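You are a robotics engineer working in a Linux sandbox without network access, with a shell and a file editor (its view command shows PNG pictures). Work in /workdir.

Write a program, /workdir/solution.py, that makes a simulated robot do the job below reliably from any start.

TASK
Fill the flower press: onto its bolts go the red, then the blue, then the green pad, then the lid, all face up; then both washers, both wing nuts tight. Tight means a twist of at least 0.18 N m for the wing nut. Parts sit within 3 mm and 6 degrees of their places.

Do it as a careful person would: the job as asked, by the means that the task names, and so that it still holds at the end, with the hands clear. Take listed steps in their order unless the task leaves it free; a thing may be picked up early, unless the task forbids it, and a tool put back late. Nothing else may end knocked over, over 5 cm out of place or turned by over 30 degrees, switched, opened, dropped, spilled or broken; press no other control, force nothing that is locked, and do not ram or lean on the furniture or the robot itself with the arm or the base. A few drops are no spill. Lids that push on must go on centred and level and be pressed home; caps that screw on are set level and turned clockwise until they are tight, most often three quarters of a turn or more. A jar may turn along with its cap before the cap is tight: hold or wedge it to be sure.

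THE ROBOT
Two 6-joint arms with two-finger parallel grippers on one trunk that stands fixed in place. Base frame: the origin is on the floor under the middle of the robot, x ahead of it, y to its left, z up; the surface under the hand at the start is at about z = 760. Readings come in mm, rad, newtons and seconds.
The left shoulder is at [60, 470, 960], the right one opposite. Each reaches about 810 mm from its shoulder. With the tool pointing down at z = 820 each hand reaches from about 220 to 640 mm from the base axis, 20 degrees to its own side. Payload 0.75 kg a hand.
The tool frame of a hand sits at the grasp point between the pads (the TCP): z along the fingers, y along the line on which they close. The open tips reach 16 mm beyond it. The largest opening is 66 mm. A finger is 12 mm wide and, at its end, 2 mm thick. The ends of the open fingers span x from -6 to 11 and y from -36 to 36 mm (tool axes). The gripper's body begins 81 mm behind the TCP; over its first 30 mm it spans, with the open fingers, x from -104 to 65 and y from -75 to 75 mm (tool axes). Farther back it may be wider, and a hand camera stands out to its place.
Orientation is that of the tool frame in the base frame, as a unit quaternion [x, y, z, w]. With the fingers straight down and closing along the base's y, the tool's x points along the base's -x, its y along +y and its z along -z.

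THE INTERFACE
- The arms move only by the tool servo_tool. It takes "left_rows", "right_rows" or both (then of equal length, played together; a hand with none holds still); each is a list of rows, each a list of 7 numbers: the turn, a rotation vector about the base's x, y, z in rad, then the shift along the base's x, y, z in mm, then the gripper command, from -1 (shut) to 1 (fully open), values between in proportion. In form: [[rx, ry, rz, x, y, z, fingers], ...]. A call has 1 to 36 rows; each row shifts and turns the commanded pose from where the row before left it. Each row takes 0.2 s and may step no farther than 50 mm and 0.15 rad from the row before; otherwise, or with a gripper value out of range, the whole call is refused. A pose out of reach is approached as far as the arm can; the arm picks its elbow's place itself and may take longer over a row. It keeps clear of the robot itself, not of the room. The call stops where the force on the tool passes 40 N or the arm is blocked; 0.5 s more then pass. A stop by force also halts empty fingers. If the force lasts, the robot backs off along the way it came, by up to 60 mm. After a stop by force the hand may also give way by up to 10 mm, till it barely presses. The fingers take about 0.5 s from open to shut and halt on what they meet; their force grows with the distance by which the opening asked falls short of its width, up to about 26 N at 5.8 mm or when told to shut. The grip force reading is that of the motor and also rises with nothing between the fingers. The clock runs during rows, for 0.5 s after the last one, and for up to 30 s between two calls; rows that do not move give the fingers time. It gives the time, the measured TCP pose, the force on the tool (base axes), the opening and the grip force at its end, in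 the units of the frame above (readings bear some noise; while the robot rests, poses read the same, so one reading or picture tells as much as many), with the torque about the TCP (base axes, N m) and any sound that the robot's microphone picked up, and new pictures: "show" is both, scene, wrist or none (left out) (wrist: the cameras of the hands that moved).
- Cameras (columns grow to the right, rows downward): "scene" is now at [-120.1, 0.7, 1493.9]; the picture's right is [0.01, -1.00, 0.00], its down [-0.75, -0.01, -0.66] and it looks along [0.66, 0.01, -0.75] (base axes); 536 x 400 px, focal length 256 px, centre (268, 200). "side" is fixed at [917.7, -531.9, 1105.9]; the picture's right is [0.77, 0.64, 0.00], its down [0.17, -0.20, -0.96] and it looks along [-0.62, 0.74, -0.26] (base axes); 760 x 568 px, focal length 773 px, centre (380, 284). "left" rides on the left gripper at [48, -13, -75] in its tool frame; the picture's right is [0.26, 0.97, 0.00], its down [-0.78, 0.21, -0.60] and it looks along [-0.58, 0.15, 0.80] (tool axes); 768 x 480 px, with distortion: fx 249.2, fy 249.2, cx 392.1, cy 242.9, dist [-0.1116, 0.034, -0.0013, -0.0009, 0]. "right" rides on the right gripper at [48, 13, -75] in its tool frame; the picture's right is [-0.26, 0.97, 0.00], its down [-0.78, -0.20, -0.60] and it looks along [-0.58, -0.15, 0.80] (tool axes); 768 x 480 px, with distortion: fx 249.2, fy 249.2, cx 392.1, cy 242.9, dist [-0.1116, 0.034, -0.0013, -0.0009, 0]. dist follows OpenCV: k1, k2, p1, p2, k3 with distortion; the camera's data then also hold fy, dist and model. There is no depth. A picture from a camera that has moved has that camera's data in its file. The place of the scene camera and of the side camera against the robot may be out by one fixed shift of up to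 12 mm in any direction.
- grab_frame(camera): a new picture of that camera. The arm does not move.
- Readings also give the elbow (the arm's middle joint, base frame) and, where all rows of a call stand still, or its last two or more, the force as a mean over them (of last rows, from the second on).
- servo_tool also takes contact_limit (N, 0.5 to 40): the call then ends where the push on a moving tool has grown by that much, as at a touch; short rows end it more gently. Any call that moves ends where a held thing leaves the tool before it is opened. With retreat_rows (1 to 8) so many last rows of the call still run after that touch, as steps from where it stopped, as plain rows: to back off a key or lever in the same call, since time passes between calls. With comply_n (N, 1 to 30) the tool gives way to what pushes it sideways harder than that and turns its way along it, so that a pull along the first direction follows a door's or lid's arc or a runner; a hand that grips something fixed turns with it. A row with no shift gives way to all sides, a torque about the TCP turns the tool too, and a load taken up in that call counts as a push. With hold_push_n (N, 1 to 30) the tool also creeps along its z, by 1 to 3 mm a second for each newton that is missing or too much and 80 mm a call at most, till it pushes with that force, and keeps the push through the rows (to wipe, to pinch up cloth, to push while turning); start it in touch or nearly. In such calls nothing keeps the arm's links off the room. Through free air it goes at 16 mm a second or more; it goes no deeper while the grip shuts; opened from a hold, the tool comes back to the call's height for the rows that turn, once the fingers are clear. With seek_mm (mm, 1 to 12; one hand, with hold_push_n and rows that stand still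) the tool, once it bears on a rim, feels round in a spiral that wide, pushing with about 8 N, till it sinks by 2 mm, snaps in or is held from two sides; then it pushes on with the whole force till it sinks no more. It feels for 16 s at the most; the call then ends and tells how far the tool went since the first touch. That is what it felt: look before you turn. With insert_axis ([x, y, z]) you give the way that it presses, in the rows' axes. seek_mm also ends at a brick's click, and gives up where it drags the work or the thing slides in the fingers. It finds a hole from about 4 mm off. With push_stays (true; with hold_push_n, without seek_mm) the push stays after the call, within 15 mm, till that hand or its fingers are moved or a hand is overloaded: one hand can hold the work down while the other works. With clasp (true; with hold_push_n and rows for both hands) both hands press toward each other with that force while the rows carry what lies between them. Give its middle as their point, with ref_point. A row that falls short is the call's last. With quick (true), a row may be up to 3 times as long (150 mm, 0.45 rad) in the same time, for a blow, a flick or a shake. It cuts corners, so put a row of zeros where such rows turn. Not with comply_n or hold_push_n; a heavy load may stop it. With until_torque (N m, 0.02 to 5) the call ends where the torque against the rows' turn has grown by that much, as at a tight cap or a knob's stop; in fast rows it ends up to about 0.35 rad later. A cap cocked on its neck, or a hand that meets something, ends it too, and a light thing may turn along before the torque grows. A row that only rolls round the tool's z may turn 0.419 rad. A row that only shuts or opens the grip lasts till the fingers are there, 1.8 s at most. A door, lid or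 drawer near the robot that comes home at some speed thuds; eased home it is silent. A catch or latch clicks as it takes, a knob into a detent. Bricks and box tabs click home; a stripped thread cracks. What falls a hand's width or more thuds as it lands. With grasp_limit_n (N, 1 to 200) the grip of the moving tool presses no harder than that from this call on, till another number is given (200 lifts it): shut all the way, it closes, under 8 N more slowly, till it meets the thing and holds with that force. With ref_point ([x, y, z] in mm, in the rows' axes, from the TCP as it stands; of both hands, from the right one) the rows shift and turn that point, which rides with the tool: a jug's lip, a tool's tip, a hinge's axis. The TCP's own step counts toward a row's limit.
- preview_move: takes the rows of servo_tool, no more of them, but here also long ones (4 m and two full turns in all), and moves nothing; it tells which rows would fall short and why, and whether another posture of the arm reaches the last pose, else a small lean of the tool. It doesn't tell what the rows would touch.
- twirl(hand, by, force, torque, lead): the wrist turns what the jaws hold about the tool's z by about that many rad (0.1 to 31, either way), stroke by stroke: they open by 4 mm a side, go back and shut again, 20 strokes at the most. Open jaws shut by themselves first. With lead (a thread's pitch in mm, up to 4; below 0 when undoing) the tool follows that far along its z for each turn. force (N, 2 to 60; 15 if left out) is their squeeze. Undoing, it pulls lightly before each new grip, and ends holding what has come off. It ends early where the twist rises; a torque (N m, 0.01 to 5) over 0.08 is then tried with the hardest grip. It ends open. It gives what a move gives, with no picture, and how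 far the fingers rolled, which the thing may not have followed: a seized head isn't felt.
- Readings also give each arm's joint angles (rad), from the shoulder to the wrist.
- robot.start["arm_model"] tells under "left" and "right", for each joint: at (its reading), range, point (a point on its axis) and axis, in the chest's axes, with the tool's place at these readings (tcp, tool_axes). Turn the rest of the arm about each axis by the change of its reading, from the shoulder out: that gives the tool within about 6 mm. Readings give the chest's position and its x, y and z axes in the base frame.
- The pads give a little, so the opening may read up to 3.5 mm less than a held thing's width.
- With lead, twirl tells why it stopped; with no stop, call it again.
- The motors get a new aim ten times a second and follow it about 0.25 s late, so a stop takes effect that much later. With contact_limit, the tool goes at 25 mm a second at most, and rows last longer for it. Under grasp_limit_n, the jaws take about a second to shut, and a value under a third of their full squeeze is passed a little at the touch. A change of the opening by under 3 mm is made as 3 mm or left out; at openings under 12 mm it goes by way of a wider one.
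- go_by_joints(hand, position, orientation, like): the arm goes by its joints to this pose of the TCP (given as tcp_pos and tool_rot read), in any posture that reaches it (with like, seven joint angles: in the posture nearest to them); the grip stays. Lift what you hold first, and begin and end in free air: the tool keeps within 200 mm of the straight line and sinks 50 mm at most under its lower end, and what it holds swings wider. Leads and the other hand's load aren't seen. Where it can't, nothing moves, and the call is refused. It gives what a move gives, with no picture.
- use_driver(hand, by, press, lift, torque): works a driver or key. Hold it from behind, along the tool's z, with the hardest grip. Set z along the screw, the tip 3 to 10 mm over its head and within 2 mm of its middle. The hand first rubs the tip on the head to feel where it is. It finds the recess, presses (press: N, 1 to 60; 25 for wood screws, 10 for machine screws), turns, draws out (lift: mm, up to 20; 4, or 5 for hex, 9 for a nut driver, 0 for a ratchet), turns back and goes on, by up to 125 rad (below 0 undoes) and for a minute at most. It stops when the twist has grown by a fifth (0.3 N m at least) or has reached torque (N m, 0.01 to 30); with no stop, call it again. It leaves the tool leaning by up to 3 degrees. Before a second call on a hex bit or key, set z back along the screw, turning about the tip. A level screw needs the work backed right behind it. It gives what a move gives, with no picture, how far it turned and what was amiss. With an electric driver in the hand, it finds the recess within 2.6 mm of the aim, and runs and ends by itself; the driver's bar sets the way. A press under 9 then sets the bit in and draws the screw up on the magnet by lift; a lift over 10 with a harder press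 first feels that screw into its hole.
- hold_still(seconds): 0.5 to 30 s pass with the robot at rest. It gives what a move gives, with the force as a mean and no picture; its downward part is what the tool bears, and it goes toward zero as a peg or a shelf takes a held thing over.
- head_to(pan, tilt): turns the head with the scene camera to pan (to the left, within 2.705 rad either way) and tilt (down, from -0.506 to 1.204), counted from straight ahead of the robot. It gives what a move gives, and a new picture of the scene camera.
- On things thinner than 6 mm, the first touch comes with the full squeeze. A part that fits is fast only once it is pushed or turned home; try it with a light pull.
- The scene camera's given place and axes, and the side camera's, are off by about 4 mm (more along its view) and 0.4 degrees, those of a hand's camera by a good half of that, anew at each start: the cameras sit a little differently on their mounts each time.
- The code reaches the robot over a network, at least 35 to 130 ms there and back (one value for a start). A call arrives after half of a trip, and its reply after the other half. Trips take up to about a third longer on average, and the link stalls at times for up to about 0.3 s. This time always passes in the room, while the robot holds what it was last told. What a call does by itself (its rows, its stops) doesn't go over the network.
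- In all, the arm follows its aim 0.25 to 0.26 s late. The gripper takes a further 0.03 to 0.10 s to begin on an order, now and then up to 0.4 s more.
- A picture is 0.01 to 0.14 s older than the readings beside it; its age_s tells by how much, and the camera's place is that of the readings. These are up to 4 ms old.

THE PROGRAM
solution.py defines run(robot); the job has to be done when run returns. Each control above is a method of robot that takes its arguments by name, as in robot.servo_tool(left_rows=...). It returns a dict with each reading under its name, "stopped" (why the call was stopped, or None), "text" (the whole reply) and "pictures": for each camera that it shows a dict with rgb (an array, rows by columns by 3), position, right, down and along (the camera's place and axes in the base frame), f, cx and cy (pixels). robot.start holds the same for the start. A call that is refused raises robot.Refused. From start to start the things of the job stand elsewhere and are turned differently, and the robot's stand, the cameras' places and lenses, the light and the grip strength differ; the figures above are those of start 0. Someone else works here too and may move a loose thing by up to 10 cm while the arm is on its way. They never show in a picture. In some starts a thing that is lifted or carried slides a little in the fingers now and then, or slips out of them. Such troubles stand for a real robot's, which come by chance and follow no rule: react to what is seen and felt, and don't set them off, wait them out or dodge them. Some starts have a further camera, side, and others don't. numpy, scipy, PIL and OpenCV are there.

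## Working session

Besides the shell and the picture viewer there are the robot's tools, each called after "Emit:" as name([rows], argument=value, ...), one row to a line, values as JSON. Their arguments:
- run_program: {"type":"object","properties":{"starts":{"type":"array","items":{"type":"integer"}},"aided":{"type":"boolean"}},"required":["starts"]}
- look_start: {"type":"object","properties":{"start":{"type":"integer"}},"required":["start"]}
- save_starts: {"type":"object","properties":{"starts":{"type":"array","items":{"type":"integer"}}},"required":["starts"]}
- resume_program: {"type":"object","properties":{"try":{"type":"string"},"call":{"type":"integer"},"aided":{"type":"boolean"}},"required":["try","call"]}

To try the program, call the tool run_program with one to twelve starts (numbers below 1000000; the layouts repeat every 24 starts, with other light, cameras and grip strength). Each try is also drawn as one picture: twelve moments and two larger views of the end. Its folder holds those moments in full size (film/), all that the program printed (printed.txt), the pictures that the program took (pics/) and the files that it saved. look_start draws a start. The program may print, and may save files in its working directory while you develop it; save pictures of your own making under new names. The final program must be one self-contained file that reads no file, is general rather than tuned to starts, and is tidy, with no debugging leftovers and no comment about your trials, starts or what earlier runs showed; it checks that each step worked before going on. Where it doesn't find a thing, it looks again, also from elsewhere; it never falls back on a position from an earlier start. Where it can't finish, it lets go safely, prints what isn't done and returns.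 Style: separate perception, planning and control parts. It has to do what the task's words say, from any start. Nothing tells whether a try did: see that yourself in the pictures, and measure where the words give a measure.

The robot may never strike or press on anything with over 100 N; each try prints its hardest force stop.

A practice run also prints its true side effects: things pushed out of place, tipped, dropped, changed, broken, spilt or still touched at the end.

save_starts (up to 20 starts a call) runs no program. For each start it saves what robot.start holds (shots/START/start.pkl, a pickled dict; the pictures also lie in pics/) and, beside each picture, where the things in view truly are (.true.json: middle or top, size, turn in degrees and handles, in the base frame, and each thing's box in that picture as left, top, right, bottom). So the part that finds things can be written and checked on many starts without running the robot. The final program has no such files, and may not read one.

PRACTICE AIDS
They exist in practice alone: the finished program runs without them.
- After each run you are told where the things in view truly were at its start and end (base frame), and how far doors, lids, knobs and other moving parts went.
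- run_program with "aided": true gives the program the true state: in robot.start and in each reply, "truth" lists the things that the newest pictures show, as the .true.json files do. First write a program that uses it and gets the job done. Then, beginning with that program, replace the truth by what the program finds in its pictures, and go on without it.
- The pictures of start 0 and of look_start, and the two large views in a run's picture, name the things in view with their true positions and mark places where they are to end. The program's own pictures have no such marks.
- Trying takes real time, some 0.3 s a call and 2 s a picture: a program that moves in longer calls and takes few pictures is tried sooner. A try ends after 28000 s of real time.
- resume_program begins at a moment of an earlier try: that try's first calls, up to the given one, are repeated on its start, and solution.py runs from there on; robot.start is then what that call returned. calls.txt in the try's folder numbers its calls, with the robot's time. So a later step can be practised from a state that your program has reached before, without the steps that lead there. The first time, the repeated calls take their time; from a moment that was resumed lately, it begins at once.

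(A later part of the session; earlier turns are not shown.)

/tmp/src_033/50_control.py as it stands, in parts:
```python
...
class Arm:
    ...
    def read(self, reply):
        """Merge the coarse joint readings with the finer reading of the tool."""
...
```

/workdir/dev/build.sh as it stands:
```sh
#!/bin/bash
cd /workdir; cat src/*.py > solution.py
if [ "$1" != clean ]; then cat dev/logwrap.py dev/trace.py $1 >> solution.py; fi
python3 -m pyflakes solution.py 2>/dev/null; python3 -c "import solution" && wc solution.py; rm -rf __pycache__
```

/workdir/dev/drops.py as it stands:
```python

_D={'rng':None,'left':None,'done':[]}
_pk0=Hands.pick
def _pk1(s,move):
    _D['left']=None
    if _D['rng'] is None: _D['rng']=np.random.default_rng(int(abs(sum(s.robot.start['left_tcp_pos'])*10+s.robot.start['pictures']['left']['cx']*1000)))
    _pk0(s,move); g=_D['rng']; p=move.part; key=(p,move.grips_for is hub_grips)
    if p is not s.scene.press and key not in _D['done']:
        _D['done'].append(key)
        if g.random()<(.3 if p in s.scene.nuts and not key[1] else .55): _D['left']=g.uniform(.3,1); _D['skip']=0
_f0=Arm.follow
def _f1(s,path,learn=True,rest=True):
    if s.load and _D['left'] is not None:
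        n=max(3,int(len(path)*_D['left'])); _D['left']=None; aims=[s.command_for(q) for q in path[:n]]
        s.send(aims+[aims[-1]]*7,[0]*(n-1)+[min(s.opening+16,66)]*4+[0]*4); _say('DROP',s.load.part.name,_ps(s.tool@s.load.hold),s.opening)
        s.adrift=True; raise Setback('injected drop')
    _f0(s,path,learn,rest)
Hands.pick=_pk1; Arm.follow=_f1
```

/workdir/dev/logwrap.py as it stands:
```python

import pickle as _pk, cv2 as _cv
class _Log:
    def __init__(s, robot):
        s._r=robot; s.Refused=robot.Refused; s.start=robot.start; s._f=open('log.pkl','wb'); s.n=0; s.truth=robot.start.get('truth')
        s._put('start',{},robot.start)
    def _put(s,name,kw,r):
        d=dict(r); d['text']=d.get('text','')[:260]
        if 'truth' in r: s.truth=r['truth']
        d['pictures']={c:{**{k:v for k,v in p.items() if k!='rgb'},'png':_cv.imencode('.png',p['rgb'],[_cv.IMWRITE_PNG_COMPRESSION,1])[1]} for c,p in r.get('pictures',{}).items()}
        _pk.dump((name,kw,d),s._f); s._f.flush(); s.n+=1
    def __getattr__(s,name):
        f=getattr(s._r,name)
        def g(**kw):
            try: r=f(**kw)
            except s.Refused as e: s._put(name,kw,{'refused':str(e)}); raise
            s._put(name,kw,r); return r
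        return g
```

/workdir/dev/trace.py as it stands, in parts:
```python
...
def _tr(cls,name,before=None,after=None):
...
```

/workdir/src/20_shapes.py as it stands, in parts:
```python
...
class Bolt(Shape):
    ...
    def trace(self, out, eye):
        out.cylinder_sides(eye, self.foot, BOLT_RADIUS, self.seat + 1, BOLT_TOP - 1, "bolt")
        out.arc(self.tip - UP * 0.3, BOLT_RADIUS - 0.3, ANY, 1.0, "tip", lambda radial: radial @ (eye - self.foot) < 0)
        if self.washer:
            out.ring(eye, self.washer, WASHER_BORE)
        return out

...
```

```bash
cd /workdir; cat src/20_shapes.py
```

```text
# ======================================================================================
# Perception 1: the shapes of the parts (origin in the middle of the underside, z up)
# ======================================================================================

TABLE_Z = 760.0
BOARD_Z, RACK_Z = 766.0, 773.0      # the drying board's floor and the top of its battens
SLAB_LENGTH, SLAB_WIDTH = 180.0, 50.0
PAD_HEIGHT, LID_HEIGHT, BASE_HEIGHT = 9.0, 12.0, 14.0
PAPER_LENGTH, PAPER_WIDTH = 132.2, 42.1
BOLT_X, BOLT_RADIUS, BOLT_TOP = 74.0, 3.0, 68.6
HOLE_RADIUS = 4.0
WASHER_RADIUS, WASHER_HEIGHT, WASHER_BORE = 10.0, 7.0, 3.35
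HUB_RADIUS, HUB_HEIGHT, HUB_BORE = 6.5, 9.1, 3.35
WING = np.array([(5.0, 1.0), (10.7, 3.1), (17.0, 12.4), (15.2, 17.0), (13.0, 18.0), (8.4, 15.9), (5.0, 8.0)])
WING_TIP = 2
WING_THICKNESS = 3.2

# What an edge is expected to look like from its inner to its outer side.
ANY, DARK_INSIDE, BRIGHT_INSIDE = 0, 1, -1


class Outline:
    """Sample points on the visible edges of a shape."""

    FIELDS = ("point", "tangent", "outward", "polarity", "weight", "part")

    def __init__(self):
        self._pieces = []

    def add(self, point, tangent, outward, polarity, weight, part):
        """The length of a tangent is that of the piece of edge which its point stands for."""
        n = len(point)
        self._pieces.append((point, np.broadcast_to(tangent, (n, 3)), np.broadcast_to(outward, (n, 3)),
                             np.full(n, polarity), np.full(n, float(weight)), np.full(n, part, dtype="U8")))

    def line(self, a, b, spacing, outward, polarity, weight, part):
        n = max(1, round(np.linalg.norm(b - a) / spacing))
        self.add(a + (b - a) * ((np.arange(n) + 0.5) / n)[:, None], (b - a) / n, outward, polarity, weight, part)

    def arc(self, centre, radius, polarity, weight, part, keep=None):
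        n = round(2 * np.pi * radius / 1.4)
        radial = circle(n)
        if keep is not None:
            radial = radial[keep(radial)]
        self.add(centre + radius * radial, radial @ skew(-UP) * 1.4, radial, polarity, weight, part)

    def cylinder_sides(self, eye, foot, radius, low, high, part):
        toward = (eye - foot) * [1, 1, 0]
        distance = np.linalg.norm(toward)
        if distance > 1.5 * radius and high - low > 0.5:
            for side in (-1, 1):
                radial = turn(UP * side * np.arccos(radius / distance)) @ (toward / distance)
                edge = foot + radius * radial
                self.line(edge + UP * low, edge + UP * high, 2.0, radial, ANY, 1.0, part)

    def ring(self, eye, solid, bore):
        foot, radius, toward = solid.foot, solid.radius, eye - solid.foot
        for z, face_shows in ((0, toward[2] < 0), (solid.height, toward[2] > solid.height)):
            self.arc(foot + UP * z, radius, ANY, 0.3 if face_shows else 1.0, "crease" if face_shows else "rim",
                     lambda radial: radial @ toward > radius)
            if face_shows:
                self.arc(foot + UP * z, radius, ANY, 1.0, "rim", lambda radial: radial @ toward < radius)
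                self.arc(foot + UP * z, bore, ANY, 1.0, "hole")
        self.cylinder_sides(eye, foot, radius, 0, solid.height, "side")

    def prism(self, eye, solid, spacing, weight, part):
        corners, normals = solid.corners, solid.normals[2:]
        end_shows, side_shows = np.split(solid.normals @ eye > solid.offsets, [2])
        for i, normal in enumerate(normals):
            a, b = corners[i], corners[(i + 1) % len(corners)]
            for lift, end_normal, shows in zip((0, solid.depth), solid.normals, end_shows):
                if shows and side_shows[i]:
                    self.line(a + lift, b + lift, spacing, normal, ANY, 0.4 * weight, "crease")
                elif shows or side_shows[i]:
                    self.line(a + lift, b + lift, spacing, normal if shows else end_normal, ANY,
                              weight if shows else 0.6 * weight, part)
            if side_shows[i] != side_shows[i - 1]:
                self.line(a, a + solid.depth, spacing, unit(normal + normals[i - 1]), ANY, 0.6 * weight, part)

    def done(self):
        for name, column in zip(self.FIELDS, zip(*self._pieces)):
            setattr(self, name, np.concatenate(column))
        return self

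    def select(self, keep):
        for name in self.FIELDS:
            setattr(self, name, getattr(self, name)[keep])
        return self


class Prism:
    """A convex polygon drawn out along `depth`."""

    def __init__(self, corners, depth):
        self.corners, self.depth = corners, depth
        sides = unit(np.cross(np.roll(corners, -1, 0) - corners, depth))
        sides *= np.sign(sides[0] @ (corners[0] - corners.mean(0)))
        self.normals = np.vstack([-unit(depth), unit(depth), sides])
        self.offsets = (self.normals * np.vstack([corners[0], corners[0] + depth, corners])).sum(1)
        self.hull = np.vstack([corners, corners + depth])

    @classmethod
    def board(cls, length, width, low, high, x=0.0, y=0.0):
        corners = np.array([[1, 1, 0], [-1, 1, 0], [-1, -1, 0], [1, -1, 0]]) * [length, width, 0] / 2
        return cls(corners + [x, y, low], UP * (high - low))

    def hides(self, eye, points):
        """For each point: does the sight line from the eye pass through this solid before it gets there?"""
        slope = (points - eye) @ self.normals.T
        slope[np.abs(slope) < 1e-9] = 1e-9
        at = (self.offsets - 0.05 - self.normals @ eye) / slope
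        return np.where(slope < 0, at, 0).max(1) < np.where(slope > 0, at, 1).min(1)

    def gap(self, points):
        """At most the distance of each point from this solid; negative inside."""
        return (points @ self.normals.T - self.offsets).max(1)


class Cylinder:
    def __init__(self, foot, radius, height):
        self.foot, self.radius, self.height = foot, radius, height
        self.hull = np.vstack([foot + circle(18) * radius + UP * z for z in (0, height)])

    def hides(self, eye, points):
        ray, eye = points - eye, eye - self.foot
        ray[np.abs(ray) < 1e-9] = 1e-9
        a, b, c = (ray[:, :2] ** 2).sum(1), ray[:, :2] @ eye[:2], eye[:2] @ eye[:2] - (self.radius - 0.05) ** 2
        root = np.sqrt(np.maximum(b * b - a * c, 0))
        low, high = np.sort([(0.05 - eye[2]) / ray[:, 2], (self.height - 0.05 - eye[2]) / ray[:, 2]], 0)
        return np.maximum((-b - root) / a, np.maximum(low, 0)) < np.minimum((-b + root) / a, np.minimum(high, 1))

    def gap(self, points):
        x, y, z = (points - self.foot).T
        return np.maximum(np.hypot(x, y) - self.radius, np.maximum(-z, z - self.height))


def shell(solid):
    """Points at most 9 mm apart all over the box that holds a solid."""
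    low, high = solid.hull.min(0), solid.hull.max(0)
    grid = np.array(list(itertools.product(*(np.linspace(a, b, int((b - a) / 9) + 2) for a, b in zip(low, high)))))
    return grid[(np.isclose(grid, low) | np.isclose(grid, high)).any(1)]


class Shape:
    """`solids` fill it, `middle` is where to look, and `face` holds points of its top that show its `colour`.
    A picture has to bear out the share `least_support` of its edges; `sure_support` leaves no doubt."""

    solids, middle, face, colour = (), None, None, None
    size, least_support, sure_support = SLAB_LENGTH, 0.6, 0.78

    @property
    def small(self):
        return self.size < SLAB_WIDTH

    @property
    def least_amount(self):
        """How many edge points have to be in view to go by."""
        return min(self.size / 4, 30)

    @property
    def hull(self):
        return np.vstack([solid.hull for solid in self.solids])

    def skin(self):
        return np.vstack([shell(solid) for solid in self.solids])

    def hides(self, eye, points):
        return np.any([solid.hides(eye, points) for solid in self.solids], 0)

    def gap(self, points):
        return np.min([solid.gap(points) for solid in self.solids], 0)

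    def resting(self, yaw, tip=0.0, roll=0.0):
        """Its pose on the plane z = 0 with its middle over the origin: rolled about its axis, tipped over, turned."""
        R = turn(UP * yaw) @ turn(X_AXIS * tip) @ turn(UP * roll)
        return pose(-np.append(R[:2] @ self.middle, (self.hull @ R[2]).min()), R)

    def rests(self):
        """The ways in which it can lie on a level surface."""
        return [self.resting(yaw) for yaw in np.arange(0, 180, 3) * DEG]

    def freedom(self, T):
        """Covariance of a pose that was matched as resting at T."""
        return spread(3, 0.15, 0.002, 0.1)


class Slab(Shape):
    """A pad, with a paper window in a coloured frame, or the wooden lid with its painted sprig.
    Only on the top do more than `least_print` of the points in `field` show the `print_colour`."""

    def __init__(self, colour):
        self.colour, self.paper = colour, colour != "wood"
        self.height, self.print_colour, self.least_print = (PAD_HEIGHT, "paper", 0.3) if self.paper else (LID_HEIGHT, "sprig", 0.04)
        self.solids = [Prism.board(SLAB_LENGTH, SLAB_WIDTH, 0, self.height)]
        self.middle = UP * self.height
        along = (-84, -78, -72, 72, 78, 84) if self.paper else np.linspace(-84, 84, 15)
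        self.face = np.array([(x, y, self.height) for x in along for y in (-19, -11, 11, 19)])
        self.field = np.array([(x, y, self.height) for x in range(-45, 46, 3) for y in range(-15, 16, 3)])

    def turned_over(self, T):
        return T @ pose(self.middle, turn(X_AXIS * np.pi))

    def outline(self, eye):
        out, top_shows = Outline(), eye[2] > self.height / 2
        out.prism(eye, self.solids[0], 4.0, 1.0, "side")
        for x in (-BOLT_X, BOLT_X):
            out.arc(self.middle * top_shows + X_AXIS * x, HOLE_RADIUS, ANY, 1.0, "hole")
        if self.paper and top_shows:
            window = Prism.board(PAPER_LENGTH, PAPER_WIDTH, self.height, self.height + 1)
            for a, b, normal in zip(window.corners, np.roll(window.corners, -1, 0), window.normals[2:]):
                out.line(a, b, 4.0, normal, BRIGHT_INSIDE, 1.0, "paper")
        return out.done()


class Bolt(Shape):
    """One bolt, in the frame of the press; it is bare from the height `seat` up."""

    size, least_support = 4 * BOLT_RADIUS, 0.4

    def __init__(self, x):
        self.foot, self.seat, self.washer = X_AXIS * x, BASE_HEIGHT, None
        self.tip = self.foot + UP * BOLT_TOP
        self.solids = [Cylinder(self.foot, BOLT_RADIUS, BOLT_TOP)]

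    def add_washer(self):
        self.washer = Cylinder(self.foot + UP * self.seat, WASHER_RADIUS, WASHER_HEIGHT)
        self.solids.append(self.washer)
        self.seat += WASHER_HEIGHT

    def add_nut(self):
        self.solids.append(Cylinder(self.foot + UP * self.seat, *WING.max(0)))

    def trace(self, out, eye):
        out.cylinder_sides(eye, self.foot, BOLT_RADIUS, self.seat + 1, BOLT_TOP - 1, "bolt")
        out.arc(self.tip - UP * 0.3, BOLT_RADIUS - 0.3, ANY, 1.0, "tip", lambda radial: radial @ (eye - self.foot) < 0)
        if self.washer:
            out.ring(eye, self.washer, WASHER_BORE)
        return out

    def outline(self, eye):
        out = self.trace(Outline(), eye).done()
        return out.select((out.part == "tip") | ~self.hides(eye, out.point))


class Press(Shape):
    """The base with its bolts and all that is on them so far; `height` is that of the stack."""

    least_support, sure_support = 0.45, 0.6

    def __init__(self):
        self.bolts = {"left": Bolt(BOLT_X), "right": Bolt(-BOLT_X)}
        self._set_top(Slab("wood"), BASE_HEIGHT)

    def _set_top(self, slab, height):
        self.height, self.colour, self.middle = height, slab.colour, UP * height
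        self.face = slab.face + UP * (height - slab.height)
        self.stack = Prism.board(SLAB_LENGTH, SLAB_WIDTH, 0, height)
        for bolt in self.bolts.values():
            bolt.seat = height

    def add_slab(self, slab):
        self._set_top(slab, self.height + slab.height)

    @property
    def solids(self):
        return [self.stack] + [solid for bolt in self.bolts.values() for solid in bolt.solids]

    def outline(self, eye):
        out = Outline()
        out.prism(eye, self.stack, 4.0, 1.0, "side")
        for bolt in self.bolts.values():
            if not bolt.washer:
                bolt.trace(out, eye)
        return out.done()


class Washer(Shape):
    colour, size, height = "brass", 2 * WASHER_RADIUS, WASHER_HEIGHT
    solids = [Cylinder(UP * 0, WASHER_RADIUS, WASHER_HEIGHT)]
    middle, waist, width = UP * WASHER_HEIGHT, UP * WASHER_HEIGHT / 2, 2 * WASHER_RADIUS
    face = middle + circle(12) * (WASHER_RADIUS + WASHER_BORE) / 2
    least_support, sure_support = 0.5, 0.7

    def outline(self, eye):
        out = Outline()
        out.ring(eye, self.solids[0], WASHER_BORE)
        return out.done()

    def rests(self):
        return [np.eye(4)] + [self.resting(yaw, np.pi / 2) for yaw in np.arange(0, 180, 15) * DEG]


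class Nut(Shape):
    """The wings spread along x."""

    colour, size, height = "steel", 2 * WING[WING_TIP, 0], HUB_HEIGHT
    middle, waist, width = UP * 8.0, UP * WING[WING_TIP, 1], 2 * HUB_RADIUS
    face = np.array([(x * side, 0, z) for side in (-1, 1) for x, z in ((2, 4), (8, 6), (11, 10), (13, 14))], float)
    least_support, sure_support = 0.33, 0.48
    solids = [Cylinder(UP * 0, HUB_RADIUS, HUB_HEIGHT)] + [
        Prism(np.insert(WING * [side, 1], 1, -WING_THICKNESS / 2, 1), Y_AXIS * WING_THICKNESS) for side in (-1, 1)]

    def outline(self, eye):
        out = Outline()
        out.ring(eye, self.solids[0], HUB_BORE)
        for wing in self.solids[1:]:
            out.prism(eye, wing, 1.5, 1.0, "wing")
        out.done()
        return out.select(~self.hides(eye, out.point))

    def rests(self):
        """It stands, lies on its hub with level wings or one wing down, or leans on both wings."""
        lying = np.array([(90, 0), (90, -15), (90, 15), (119, 0)]) * DEG
        return ([self.resting(yaw) for yaw in np.arange(0, 180, 7.5) * DEG]
                + [self.resting(yaw, *angles) for yaw in np.arange(0, 360, 10) * DEG for angles in lying])

    def freedom(self, T):
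        if T[2, 2] > 0.7:
            return spread(3, 0.15, 0.005, 0.1)
        roll = np.append(np.zeros(3), 0.15 * T[:3, 2])
        return spread(3, 0.3, 0.02, 0.1) + np.outer(roll, roll)


class Rack(Shape):
    """The drying board. Slabs lie on its battens at the `places`; the `bays` between them have room for small parts."""

    size = 410.0
    solids = [Prism.board(size, 136, 0, BOARD_Z - TABLE_Z)] + [
        Prism.board(8, 136, 0, RACK_Z - TABLE_Z, x) for x in (-159, -55, 55, 159)]
    places = np.array([(x, y, RACK_Z - TABLE_Z) for x in (-107, 107) for y in (-39, 39)])
    bays = np.array([(x, y, BOARD_Z - TABLE_Z) for x in (-107, 0, 107) for y in (-28, 0, 28)])

    def outline(self, eye):
        out = Outline()
        out.prism(eye, self.solids[0], 6.0, 1.0, "side")
        return out.done()


class Stand(Shape):
    """The plate that carries the robot's arms, in the base frame."""

    solids = [Prism.board(370, 1300, 0, 840)]


FULL_OPENING = 66.0
FINGERTIP = np.array([3.0, 0.0, 15.8])      # between the tips, in the tool's frame
# Cuts through a finger: place along the tool's z, half width, inner and outer side beyond the opening.
FINGER_CUTS = np.array([(FINGERTIP[2], 4.7, 0.1, 3), (-45, 23.3, 4.8, 21), (-55, 30, 5.5, 29), (-81, 26, 7, 40)])


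def finger_corners(cuts, opening, side):
    return np.array([(FINGERTIP[0] + sx * half, side * (opening / 2 + y), z)
                     for z, half, inner, outer in cuts for sx in (-1, 1) for y in (inner, outer)])


class OpenFingers(Shape):
    """The edges of the fingers' ends that their own camera sees, in the tool's frame."""

    size = FULL_OPENING
    EDGES = np.array([[(8.89, 2.88, 13.48), (13.07, 11.08, -6.52), (1, 1, 0.5)],
                      [(7.6, -0.18, 14.98), (-0.2, -0.18, 14.98), (0, 0, 1)],
                      [(-1.71, -0.03, 13.48), (-15.91, 3.85, -26.52), (-1, -1, 0)]])

    def outline(self, eye):
        out = Outline()
        for side in (-1, 1):
            for a, b, outward in self.EDGES * [1, side, 1]:
                gap = Y_AXIS * side * FULL_OPENING / 2
                out.line(a + gap, b + gap, 1.5, outward, DARK_INSIDE, 1.0, "finger")
        return out.done()


class Gripper(Shape):
    """A hand in its tool's frame; `skin` holds points all over it."""

    size = 240.0
    BODY = [Prism.board(56, 150, -100, -71, 2), Prism.board(30, 56, -95, -64, 51),
            Prism.board(60, 60, -150, -86, -76), Prism.board(80, 64, -230, -100, -5)]
    BODY_CORNERS = np.vstack([solid.hull for solid in BODY])

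    def __init__(self, opening):
        profile = np.array([(FINGERTIP[0] + sx * FINGER_CUTS[i, 1], 0, FINGER_CUTS[i, 0])
                            for i, sx in ((0, -1), (0, 1), (2, 1), (3, 1), (3, -1), (2, -1))])
        self.solids = self.BODY + [Prism(profile + Y_AXIS * side * opening / 2, Y_AXIS * side * 12) for side in (-1, 1)]
        cuts = np.concatenate([np.linspace(a, b, n) for a, b, n in zip(FINGER_CUTS, FINGER_CUTS[1:], (17, 3, 5))])
        skin = []
        for side in (-1, 1):
            sections = finger_corners(cuts, opening, side).reshape(-1, 4, 3)
            skin += [np.linspace(sections[:, a], sections[:, b], n).reshape(-1, 3)
                     for a, b, n in ((0, 2, 7), (1, 3, 7), (0, 1, 3), (2, 3, 3))]
        self.skin = np.vstack(skin + [shell(solid) for solid in self.BODY])


@functools.lru_cache(maxsize=None)
def gripper(opening):
    return Gripper(opening)


class Sweep(Shape):
    """The room that a hand takes while it turns a nut on the press, about the bolt's foot."""

    solids = [Cylinder(UP * low, radius, 300) for low, radius in ((60, 48), (110, 82), (145, 116))]
```

```bash
cd /workdir; cat src/30_pictures.py; cat dev/trace.py dev/play.py; cat /tmp/b8.py
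```

```text
# ======================================================================================
# Perception 2: pictures
# ======================================================================================

class HandCamera:
    """The lens of a hand's camera, its place on the tool, and what the fingers hide from it."""

    def __init__(self, start, side):
        self.side, picture = side, start["pictures"][side]
        self.rows, self.columns = picture["rgb"].shape[:2]
        self.focal = np.array([picture["f"], picture["fy"]])
        self.centre = np.array([picture["cx"], picture["cy"]]) - 0.5
        self.distortion = picture["dist"][:4]
        axes = Rotation.from_matrix(np.array([picture["right"], picture["down"], picture["along"]]).T)
        tool = pose(start[side + "_tcp_pos"], Rotation.from_quat(start[side + "_tool_rot"]).as_matrix())
        self.mount = invert(tool) @ pose(picture["position"], axes.as_matrix())

    def project(self, points):
        x, y = (points[:, :2] / np.maximum(points[:, 2:], 1.0)).T
        k1, k2, p1, p2 = self.distortion
        r = x * x + y * y
        gain = 1 + k1 * r + k2 * r * r
        bent = np.stack([x * gain + 2 * p1 * x * y + p2 * (r + 2 * x * x),
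                         y * gain + p1 * (r + 2 * y * y) + 2 * p2 * x * y], 1)
        return np.clip(bent * self.focal + self.centre, -5000, 5000)

    def clear_pixels(self, opening):
        """Mask of the pixels that look past the fingers."""
        mask = np.zeros((self.rows, self.columns), np.uint8)
        mask[3:-3, 3:-3] = 1
        if opening is None:
            return mask.astype(bool)
        swollen = FINGER_CUTS + np.outer([1, 2, 3, 3], [0, 1, -1, 1]) + [0.7, 0, 0, 0]
        cuts = np.concatenate([np.linspace(a, b, 6) for a, b in zip(swollen, swollen[1:])])
        for side, i in itertools.product((-1, 1), range(len(cuts) - 1)):
            corners = apply(invert(self.mount), finger_corners(cuts[i:i + 2], opening, side))
            points = np.concatenate([corners * share + corner * (1 - share) for corner in corners for share in (0.25, 0.5)])
            points = points[np.hypot(points[:, 0], points[:, 1]) < 3 * points[:, 2]]
            if len(points) > 2:
                cv2.fillConvexPoly(mask, cv2.convexHull(self.project(points).round().astype(np.int32)), 0)
        return mask.astype(bool)

    def sees(self, place, points, clear, blockers):
        """Which points it sees from the pose `place`, through the clear pixels and past the (shape, pose) pairs."""
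        ahead = apply(invert(place), points)
        column, row = self.project(ahead).round().astype(int).T
        seen = (ahead[:, 2] > 25) & clear[np.clip(row, 0, self.rows - 1), np.clip(column, 0, self.columns - 1)]
        for shape, T in blockers:
            back = invert(T)
            eye, local = apply(back, place[:3, 3]), apply(back, points)
            near = seen & (np.linalg.norm(np.cross(unit(local - eye), eye), axis=1) < shape.size)
            if near.any():
                seen[near] = ~shape.hides(eye, local[near])
        return seen


def sample(image, pixels, interpolation=cv2.INTER_LINEAR):
    grid = np.asarray(pixels, np.float32)
    values = cv2.remap(image, grid if grid.ndim == 3 else grid[:, None], None, interpolation,
                       borderMode=cv2.BORDER_REPLICATE)
    return values if grid.ndim == 3 else values[:, 0]


# Hue and its spread in degrees, least saturation, least brightness.
COLOURS = {"red": (2, 7, 0.45, 0.5), "blue": (222, 12, 0.45, 0.5), "green": (139, 18, 0.2, 0.45),
           "wood": (31, 5, 0.3, 0.6), "sprig": (50, 6, 0.42, 0.4), "brass": (47, 9, 0.56, 0.3)}


def likeness(colour, rgb):
    """How well (0 to 1) pixels match a colour; the table's white is (1, 1, 1)."""
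    hue, saturation, value = cv2.cvtColor(rgb.reshape(1, -1, 3).astype(np.float32), cv2.COLOR_RGB2HSV)[0].T
    if colour in ("steel", "paper"):
        match = ramp(saturation, 0.32, 0.2)
    else:
        middle, spread, least_saturation, least_value = COLOURS[colour]
        match = (ramp(np.abs(wrap(hue - middle, 360)), spread + 4, spread)
                 * ramp(saturation, least_saturation - 0.08, least_saturation) * ramp(value, least_value - 0.1, least_value))
    return match.reshape(rgb.shape[:-1])


def crowded(edges):
    """Which points have another edge so close beside them that the picture can't tell the two apart."""
    i, j = cKDTree(edges.pixel).query_pairs(6.0, output_type="ndarray").T
    beside = (np.abs(((edges.pixel[i] - edges.pixel[j]) * edges.across[i]).sum(1)) < 2.5) \
        & (np.abs((edges.along[i] * edges.along[j]).sum(1)) > 0.93) \
        & (np.linalg.norm(np.cross(edges.point[i] - edges.point[j], unit(edges.tangent[i])), axis=1) > 2)
    return np.isin(np.arange(len(edges.pixel)), [i[beside], j[beside]])


class View:
    """One picture of a hand's camera. `pose` is the best guess of where the camera was,
    and `in_the_way` holds shape and pose of the other hand and of what this one carried."""

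    def __init__(self, raw, camera, q, opening, in_the_way=()):
        self.raw, self.camera, self.side, self.q, self.pose = raw, camera, camera.side, q, None
        self.clear, self.in_the_way = camera.clear_pixels(opening), list(in_the_way)
        shown = self.rgb[self.clear][::7]
        pale = shown[np.argsort(shown.min(1))[-len(shown) // 4:]]
        self.white = np.median(pale, 0)
        self.grain = max(float(np.median(np.linalg.norm(np.diff(self.tones, axis=1), axis=2)[self.clear[:, 1:]])), 1.0)

    @functools.lru_cache(maxsize=4)
    def _smoothed(self):
        rgb = cv2.GaussianBlur(self.raw.astype(np.float32), (0, 0), 0.6)
        return rgb, cv2.cvtColor(rgb, cv2.COLOR_RGB2YCrCb) * np.float32([1, 1.4, 1.4])

    @property
    def rgb(self):
        return self._smoothed()[0]

    @property
    def tones(self):
        return self._smoothed()[1]

    @property
    def eye(self):
        return self.pose[:3, 3]

    def pixels(self, points):
        return self.camera.project(apply(invert(self.pose), points))

    def sees(self, points, blockers=()):
        return self.camera.sees(self.pose, points, self.clear, blockers)

    def colour_share(self, shape, T, blockers=()):
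        """How much of the shape's face has its colour. What is seen at a flat angle shines and doesn't count."""
        points = apply(T, shape.face)
        points = points[self.sees(points, blockers) & (unit(self.eye - points)[:, 2] > 0.5)]
        if len(points) < 6:
            return 0.5
        return float(likeness(shape.colour, sample(self.rgb, self.pixels(points)) / self.white).mean())

    def print_share(self, slab, T, blockers):
        """How much of a slab's top shows its print, or None if the top isn't well in view."""
        points = apply(T, slab.field)
        seen = self.sees(points, blockers) & (unit(self.eye - points) @ T[:3, 2] > 0.3)
        if seen.mean() < 0.6:
            return None
        return float(likeness(slab.print_colour, sample(self.rgb, self.pixels(points[seen])) / self.white).mean())

    def expected_edges(self, shape, T, blockers=()):
        """The shape's outline at pose T, with its pixels and how they move across the edge as T is nudged."""
        edges = shape.outline(apply(invert(T), self.eye))
        edges.select(self.sees(apply(T, edges.point), blockers))
        points = apply(T, edges.point)
        edges.pixel = self.pixels(points)
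        slope = np.stack([self.pixels(points + 0.01 * axis) - edges.pixel for axis in np.eye(3)], 2) / 0.01
        along, out = (np.einsum("nij,nj->ni", slope, v @ T[:3, :3].T) for v in (edges.tangent, edges.outward))
        edges.along = unit(along)
        across = edges.along[:, ::-1] * [1, -1]
        edges.across = across * np.where((across * out).sum(1) < 0, -1, 1)[:, None]
        edges.weight = edges.weight * np.minimum(np.linalg.norm(along, axis=1) / 3, 1)
        edges.weight *= np.where(crowded(edges), np.where(np.isin(edges.part, ("crease", "hole")), 0.0, 0.5), 1.0)
        shift = np.einsum("nij,ni->nj", slope, edges.across)
        edges.jacobian = np.hstack([shift, np.cross(points - T[:3, 3], shift)])
        return edges

    def nearest_edges(self, edges, reach):
        """For each expected edge point: how many pixels outward the picture has an edge, and how clear it is (0 to 1)."""
        steps = np.arange(-reach - 1.5, reach + 1.51, 0.25)
        middle = edges.pixel[:, None] + steps[None, :, None] * edges.across[:, None]
        lanes = [sample(self.tones, middle + side * edges.along[:, None], cv2.INTER_CUBIC) for side in (-0.7, 0, 0.7)]
        profile = sum(lanes) / 3
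        rise = (profile[:, 4:] - profile[:, :-4])[:, 4:-4]
        strength = np.linalg.norm(rise, axis=2) * (edges.polarity[:, None] * rise[..., 0] >= 0)
        sideways = np.linalg.norm(lanes[2] - lanes[0], axis=2)[:, 6:-6] / 1.4
        clearness = strength ** 2 / (strength ** 2 + 4 * sideways ** 2 + (1.5 * self.grain) ** 2)
        peak = (strength[:, 1:-1] > strength[:, :-2]) & (strength[:, 1:-1] >= strength[:, 2:])
        merit = peak * (clearness * np.sqrt(strength) * np.exp(-0.5 * (steps[6:-6] / (0.6 * reach)) ** 2))[:, 1:-1]
        i, j = np.arange(len(merit)), merit.argmax(1) + 1
        before, at, after = strength[i, j - 1], strength[i, j], strength[i, j + 1]
        offset = steps[j + 6] + 0.25 * np.clip((before - after) / (2 * np.minimum(before - 2 * at + after, -1e-6)), -0.5, 0.5)
        inner, outer = profile[i, j, 0], profile[i, j + 12, 0]
        glare = 0.45 * (inner - outer) / (inner + outer + 1)        # the bright side of an edge spreads
        return offset - glare, clearness[i, j] * (merit.max(1) > 0)

    def plan(self, low, cells, cell, z):
        """The picture as a map (rows along x) of the surface at the height or heights z, and which cells it shows."""
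        x, y = np.meshgrid(low[0] + cell * np.arange(cells[0]), low[1] + cell * np.arange(cells[1]), indexing="ij")
        points = np.dstack([x, y, np.broadcast_to(z, x.shape)]).reshape(-1, 3)
        return sample(self.rgb, self.pixels(points).reshape(*x.shape, 2)), self.sees(points).reshape(x.shape)


class Sighting:
    """A shape fitted to the edges in one view; beforehand its pose is `guess`, with the given covariance."""

    PIXEL_NOISE, SWELL_NOISE = 0.35, 0.15

    def __init__(self, view, shape, start, guess, covariance, blockers=()):
        self.pose, self.support, self.amount = start, 0.0, 0.0
        prior = np.linalg.inv(covariance)
        for reach in (4, 3, 2, 1.5, 1.5):
            edges = view.expected_edges(shape, self.pose, blockers)
            if len(edges.point) < 8:
                self.support = self.amount = 0.0
                return
            offset, clearness = view.nearest_edges(edges, reach)
            weight = edges.weight * clearness / (1 + (offset / (0.35 * reach)) ** 2)
            self._edges, self._offset, self._weight = edges, offset, weight
            self._agreement = clearness * np.exp(-0.5 * (offset / 0.7) ** 2)
            self.in_camera = invert(view.pose) @ self.pose
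            rows, values = self.equations()
            self.pose = nudged(self.pose, np.linalg.solve(rows.T @ rows + prior,
                                                          rows.T @ values + prior @ step_between(self.pose, guess)))
        self.amount = float(self._edges.weight.sum())
        self.support = self.support_of()

    def support_of(self, *parts):
        """The share of the expected edges, or of some parts of them, that the picture bears out."""
        weight = self._edges.weight * (np.isin(self._edges.part, parts) if parts else 1.0)
        return float(weight @ self._agreement / (weight.sum() + 0.5))

    def equations(self):
        """Six equations of unit noise for the step from the fitted pose to the true one."""
        weight = self._weight / self.PIXEL_NOISE ** 2
        table = np.column_stack([np.ones(len(weight)), self._edges.jacobian, self._offset]) * np.sqrt(weight)[:, None]
        reduced = np.linalg.qr(np.vstack([table, np.eye(1, 8) / self.SWELL_NOISE]), mode="r")
        return reduced[1:7, 1:7], reduced[1:7, 7]

    def neighbours(self, covariance):
        """Poses whose outlines lie a few pixels off this one, in the directions that the covariance allows."""
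        root = np.linalg.cholesky(covariance)
        _, effects, directions = np.linalg.svd(self._edges.jacobian @ root / np.sqrt(len(self._offset)), False)
        return [nudged(self.pose, root @ direction * sign * min(2.5 / effect, 2))
                for effect, direction in zip(effects, directions) if effect > 0.5 for sign in (-1, 1)]


def best_sighting(view, shape, guesses, covariance, blockers=()):
    """Fits from each guess, then hops from the best fit to its neighbours for as long as that helps."""
    best, guess = max(((Sighting(view, shape, T, T, covariance, blockers), T) for T in guesses),
                      key=lambda pair: pair[0].support)
    for _ in range(3):
        if not 0.15 < best.support < 0.85:
            break
        hop = max([best] + [Sighting(view, shape, T, guess, covariance, blockers) for T in best.neighbours(covariance)],
                  key=lambda sighting: sighting.support)
        gain, best = hop.support - best.support, hop
        if gain < 0.02:
            break
    return best


def finger_sighting(camera, pictures):
    """The open fingers, which are what stays dark in all the pictures: first their silhouette, then their exact edges."""
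    shape, play = OpenFingers(), spread(3, 3, 0.006, 0.006)
    brightest = pictures.max(0)
    silhouette, mean = (View(rgb, camera, None, None) for rgb in (np.maximum(brightest, brightest.max() / 2), pictures.mean(0)))
    silhouette.pose = mean.pose = camera.mount
    shifts = itertools.product(range(-6, 7, 2), range(-6, 7, 2), range(-12, 13, 4))
    rough = best_sighting(silhouette, shape, [pose(camera.mount[:3, :3] @ shift) for shift in shifts], play)
    return Sighting(mean, shape, rough.pose, pose(rough.pose[:3, 3]), play)


def direction_field(tones, floor):
    """Per pixel the doubled direction of the colour gradient, of length about 1 on an edge and 0 off it."""
    gx, gy = (cv2.Sobel(tones, cv2.CV_32F, *order, scale=1 / 8) for order in ((0, 1), (1, 0)))
    xx, xy, yy = (gx * gx).sum(2), (gx * gy).sum(2), (gy * gy).sum(2)
    energy = xx + yy
    return np.stack([xx - yy, 2 * xy], 2) / (0.5 * (energy + cv2.dilate(energy, np.ones((3, 3)))) + floor ** 2)[..., None]


def match_poses(view, shape, guesses, radius, count):
    """Slides each guess over its level plane by up to `radius`; returns the poses that match the view best."""
    centre = np.mean([apply(T, shape.middle) for T in guesses], 0)
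    cell = max(np.linalg.norm(centre - view.eye) / view.camera.focal[0] * 0.9, shape.size / 70)
    half, slide = int(0.7 * shape.size / cell) + 3, int(radius / cell) + 1
    rgb, shown = view.plan(centre[:2] - (half + slide) * cell, [2 * (half + slide) + 1] * 2, cell, centre[2])
    field = direction_field(cv2.cvtColor(rgb, cv2.COLOR_RGB2YCrCb), 1.5 * view.grain)
    image = (np.dstack([field, likeness(shape.colour, rgb / view.white) - 0.6]) * shown[..., None]).astype(np.float32)

    def on_plane(points):
        ray = points - view.eye
        return ((view.eye + ray * (centre[2] - view.eye[2]) / ray[:, 2:])[:, :2] - centre[:2]) / cell + half

    found = []
    for T in guesses:
        edges = shape.outline(apply(invert(T), view.eye))
        at = on_plane(apply(T, edges.point))
        dx, dy = (on_plane(apply(T, edges.point + edges.tangent)) - at).T
        length = np.hypot(dx, dy) + 1e-9
        weight = edges.weight / length / (edges.weight @ length)
        template = np.zeros((2 * half + 1, 2 * half + 1, 3), np.float32)
        for places, values in ((at, np.stack([(dy * dy - dx * dx) * weight, -2 * dx * dy * weight, 0 * dx], 1)),
                               (on_plane(apply(T, shape.face)), [0, 0, 0.6 / len(shape.face)])):
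            np.add.at(template, tuple(np.clip(places.round().astype(int), 0, 2 * half).T), values)
        score = cv2.matchTemplate(image, template, cv2.TM_CCORR)
        for _ in range(2):
            row, column = np.unravel_index(score.argmax(), score.shape)
            found.append((score[row, column], shifted(T, np.array([row - slide, column - slide, 0]) * cell)))
            cv2.circle(score, (int(column), int(row)), half // 3, -9, -1)
    best = []
    for score, T in sorted(found, key=lambda entry: -entry[0]):
        if score > 0.1 and len(best) < count and all(
                np.abs(apply(T, shape.face) - apply(other, shape.face)).max() > 3 + 0.04 * shape.size for other in best):
            best.append(T)
    return best


class Blot:
    """Where one view shows a slab's colour around a point."""

    CELL, HALF = 2.5, 70

    def __init__(self, view, slab, point):
        self.eye, self.slab, self.low = view.eye, slab, point - np.array([1, 1, 0]) * self.HALF * self.CELL
        rgb, shown = view.plan(self.low, [2 * self.HALF + 1] * 2, self.CELL, point[2])
        coloured = ndimage.binary_opening((likeness(slab.colour, rgb / view.white) > 0.4) & shown, np.ones((2, 2)))
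        cells = np.argwhere(coloured)
        self.points = self.low + np.pad(cells[::len(cells) // 100 + 1], ((0, 0), (0, 1))) * self.CELL
        self._distance = np.where(shown, ndimage.distance_transform_edt(~coloured), 0.5) * self.CELL
        self._ends = np.array(list(itertools.product((-88, -70, 70, 88), (-23, 0, 23), (1, slab.height - 1))))

    def misfit(self, T):
        """How far the coloured sight lines pass by a slab at T, and how far its ends are from the colour."""
        back, half = invert(T), np.array([SLAB_LENGTH, SLAB_WIDTH, self.slab.height]) / 2
        eye = apply(back, self.eye)
        across = unit(np.cross((apply(back, self.points) - eye)[:, None], np.eye(3)))
        passing = (np.abs(across @ (eye - UP * half[2])) - np.abs(across) @ half).max(1, initial=0)
        rays = apply(T, self._ends) - self.eye
        cells = (self.eye + rays * (self.low[2] - self.eye[2]) / np.minimum(rays[:, 2:], -1) - self.low)[:, :2] / self.CELL
        return np.append(passing, ndimage.map_coordinates(self._distance, cells.T, order=1, mode="nearest"))


def tumbled_poses(views, slab, point):
    """Poses at any tilt, on the table or up on the bolts, in which a slab would best account for its colour around a point."""
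    blots = [Blot(view, slab, np.append(point[:2], TABLE_Z + 35)) for view in views]
    if sum(len(blot.points) > 20 for blot in blots) < 2:
        return []
    centre, fits = np.median(np.vstack([blot.points for blot in blots]), 0), []
    most = np.array([150, 150, 45, np.pi, np.pi, np.pi])
    for yaw, roll in itertools.product(range(0, 180, 20), range(0, 180, 45)):
        start = pose(centre, slab.resting(yaw * DEG, roll * DEG)[:3, :3])
        fit = least_squares(lambda step: np.concatenate([blot.misfit(nudged(start, step)) for blot in blots]), np.zeros(6),
                            bounds=(-most, most), loss="cauchy", f_scale=5, x_scale=[20] * 3 + [0.3] * 3, ftol=1e-3, max_nfev=25)
        fits.append((fit.cost, nudged(start, fit.x)))
    best = []
    for _, T in sorted(fits, key=lambda fit: fit[0]):
        if all(cKDTree(apply(other, slab.hull)).query(apply(T, slab.hull))[0].max() > 5 for other in best):
            best.append(T)
    return best[:4] + [slab.turned_over(T) for T in best[:4]]


import time as _time
np.set_printoptions(precision=2,suppress=True,linewidth=200)
_G={'log':None,'t':0,'d':0}
def _ps(T):
    return 'None' if T is None else '(%.1f %.1f %.1f y%.1f t%.1f)'%(*T[:3,3],yaw_of(T)/DEG,tilt_of(T)/DEG)
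def _say(*a): print('%4d %5.0f %s'%(_G['log'].n-1,_G['t'],' '*_G['d'])+' '.join(str(x) for x in a),flush=True,file=_G.get('f'))
def _tr(cls,name,before=None,after=None):
    f=getattr(cls,name)
    def g(s,*a,**k):
        if before: _say(name,before(s,*a,**k)); _G['d']+=1
        try: r=f(s,*a,**k)
        finally: _G['d']-=bool(before)
        if after:
            m=after(s,r,*a,**k)
            if m: _say(name,'->',m)
        return r
    setattr(cls,name,g)
_ln=lambda T:round(-np.arcsin(T[2,0])/DEG)
def _rd(s,r,reply): _G['t']=reply.get('clock',0)
_tr(Lookout,'_read',None,_rd)
_tr(Lookout,'survey',lambda s,v:v,lambda s,r,v:'\n'+'\n'.join('      %s %s %s'%(p.name,_ps(p.pose),p.sure) for p in s.scene.known())+'\n'+'\n'.join('      %s %s'%(a.kin.offsets/DEG,a.kin.stand) for a in s.arms.values()))
_tr(Lookout,'inspect',lambda s,p,pt:'%s %s'%(p.name,pt))
_tr(Scene,'_accept',None,lambda s,r,p,m,e:'%s %s %.2f %s'%(p.name,r,m.support,_ps(m.pose)))
_tr(Scene,'_follow',None,lambda s,r,v,p,sh,pl:s.bare_votes.any() and '%s %s %s'%(p.name,type(sh).__name__,r and '%.2f n%.0f d%s'%(r.support,r.amount,step_between(p.pose,r.pose)*[1,1,1,57,57,57])))
_tr(Estimator,'absorb',None,lambda s,r,p,*a:not r and _G['t']>150 and p.name+' REJECTED')
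_tr(Scene,'held_pose',None,lambda s,r,v,sh,e:'None' if r[0] is None else '%s %s'%(step_between(e,r[0])*[1,1,1,57,57,57],r[1]))
_tr(Hands,'pick',lambda s,m:'%s %s %s %s c%.1f lean %d/%d goal %s'%(m.arm.side,m.part.name,_ps(m.part.pose),getattr(m.grips_for,'__name__','press'),m.cost,_ln(m.grip.tool),_ln(m.goal@invert(m.part.pose)@m.grip.tool),_ps(m.goal)))
_tr(Hands,'_lower_around',None,lambda s,r,a,g:'miss %s'%(a.miss(g.tool,FINGERTIP)*[1,1,1,57,57,57]))
_tr(Arm,'shut_on',None,lambda s,r,w:'%s %.1f'%(r,s.opening))
_tr(Hands,'_touch_down',None,lambda s,r,a,t,*k:'landing %s miss %s F%s'%(r[:2],a.miss(t,a.load.hold[:3,3])*[1,1,1,57,57,57],a.force))
_tr(Hands,'depth_on',None,lambda s,r,*a:'%.1f'%r)
_tr(Arm,'reset_aim',None,lambda s,r:'%s %s'%(s.side,s.adrift))
_tr(Hands,'let_go',lambda s,a:_ps(a.tool@a.load.hold))
_tr(Hands,'_turn',None,lambda s,r,a,t,hub,*k:'%s wrist %.0f tq %.2f twist %.2f open %.1f z %.1f hub %.1f'%(r,a.wrist/DEG,a.torque[2],a.twist,a.opening,(a.tool@a.load.hold)[2,3],hub[2]))
_tr(Hands,'hold_press',None,lambda s,r,*a:_ps(s.scene.press.pose))
_print=print
def print(*a,**k):
    _print(*a,**k)
    if 'file' not in k and 'f' in _G: _say('!!',*a)
_persist=persist
def persist(robot,hands,name,step):
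    _say('==',name,'cpu %.0f'%_time.process_time()); return _persist(robot,hands,name,step)
_run=run
def run(robot):
    _G['log']=robot if type(robot).__name__=='Playback' else _Log(robot)
    if _G['log'] is not robot: _G['f']=open('trace.txt','w')
    _run(_G['log']); _say('end cpu %.0f'%_time.process_time())
"exec this with RUN set: loads the run's own solution; play(upto) replays it"
import sys,time; sys.path.insert(0,'/workdir/dev')
from rl import *
import os; os.chdir('/tmp')
exec(compile(open(f'/workdir/runs/{RUN}/solution.py').read(),f'/workdir/runs/{RUN}/solution.py','exec'))
_s=open('/workdir/dev/core.py').read(); exec(_s[_s.index('def draw'):_s.index('def calibrated')]); exec(_s[_s.index('TN='):_s.index('def toest')])
class Stop(BaseException): pass
class Playback:
    class Refused(Exception): pass
    def __init__(s,upto):
        s.L=load(RUN+'/',False); s.start=s.L[0][2]; s.n=1; s.upto=upto; s.truth=None
        for p in s.start['pictures'].values(): dec(p)
    def __getattr__(s,name):
        def g(**kw):
            if s.n>min(s.upto,len(s.L)-1): raise Stop
            n,k,d=s.L[s.n]; assert n==name,(s.n,n,name); s.n+=1
            if 'refused' in d: raise s.Refused(d['refused'])
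            if d.get('truth'): s.truth=d['truth']
            return {**d,'pictures':{c:dec(dict(p)) for c,p in d['pictures'].items()}}
        return g
_ji=Job.__init__
def _j(s,r):
    global job; job=s; _ji(s,r)
Job.__init__=_j
def play(upto=1e9,quiet=True):
    global PB,_say
    if quiet: _say=lambda *a:None
    PB=Playback(upto)
    try: run(PB)
    except Stop: pass
import sys,time; exec(open('/workdir/dev/transplant.py').read())
RUN,AT=sys.argv[1],int(sys.argv[2])
import pickle
src=open('/workdir/dev/play.py').read()
# stop just as identify is reached
O={'RUN':RUN,'__name__':'old'}; exec(src,O); GOT=[]
_i=O['Scene'].identify
def ident(s,views,part,point):
    if O['PB'].n>AT: GOT.extend([s,views,part,point]); raise O['Stop']
    return _i(s,views,part,point)
O['Scene'].identify=ident; O['play']()
exec(open('/workdir/dev/core.py').read())
seen={}
def walk(o):
    if id(o) in seen: return
    seen[id(o)]=o
    if isinstance(o,dict): [walk(v) for v in o.values()]
    elif isinstance(o,(list,tuple)): [walk(v) for v in o]
    elif type(o).__module__=='old' and type(o).__name__ in globals():
        o.__class__=globals()[type(o).__name__]; walk(o.__dict__)
        if type(o) is Slab: o.__init__(o.colour)
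walk(GOT); s,views,part,point=GOT
ps=lambda T:'%s y%.0f t%.0f'%(apply(T,part.shape.middle/2),yaw_of(T)/DEG,tilt_of(T)/DEG)
t=time.time(); P=tumbled_poses(views,part.shape,point); print(time.time()-t)
for T in P: m=s._match(views,part,T,spread(2.5,3,.08,.04)); print(ps(T),'->%.2f'%m.support,ps(m.pose))
t=time.time(); print(s.identify(views,part,point),part.pose is not None and ps(part.pose),time.time()-t)
```

```bash
cd /workdir; python3 - <<'E'
s=open('dev/trace.py').read()
s=s.replace("_tr(Hands,'let_go',lambda s,a:","_tr(View,'print_share',None,lambda s,r,sl,T,b:r is not None and '%s %.2f'%(sl.colour,r))\n_tr(Hands,'let_go',lambda s,a,*k:")
open('dev/trace.py','w').write(s)
E
dev/build.sh dev/drops.py
```

```text
  2848  16531 142258 solution.py
```

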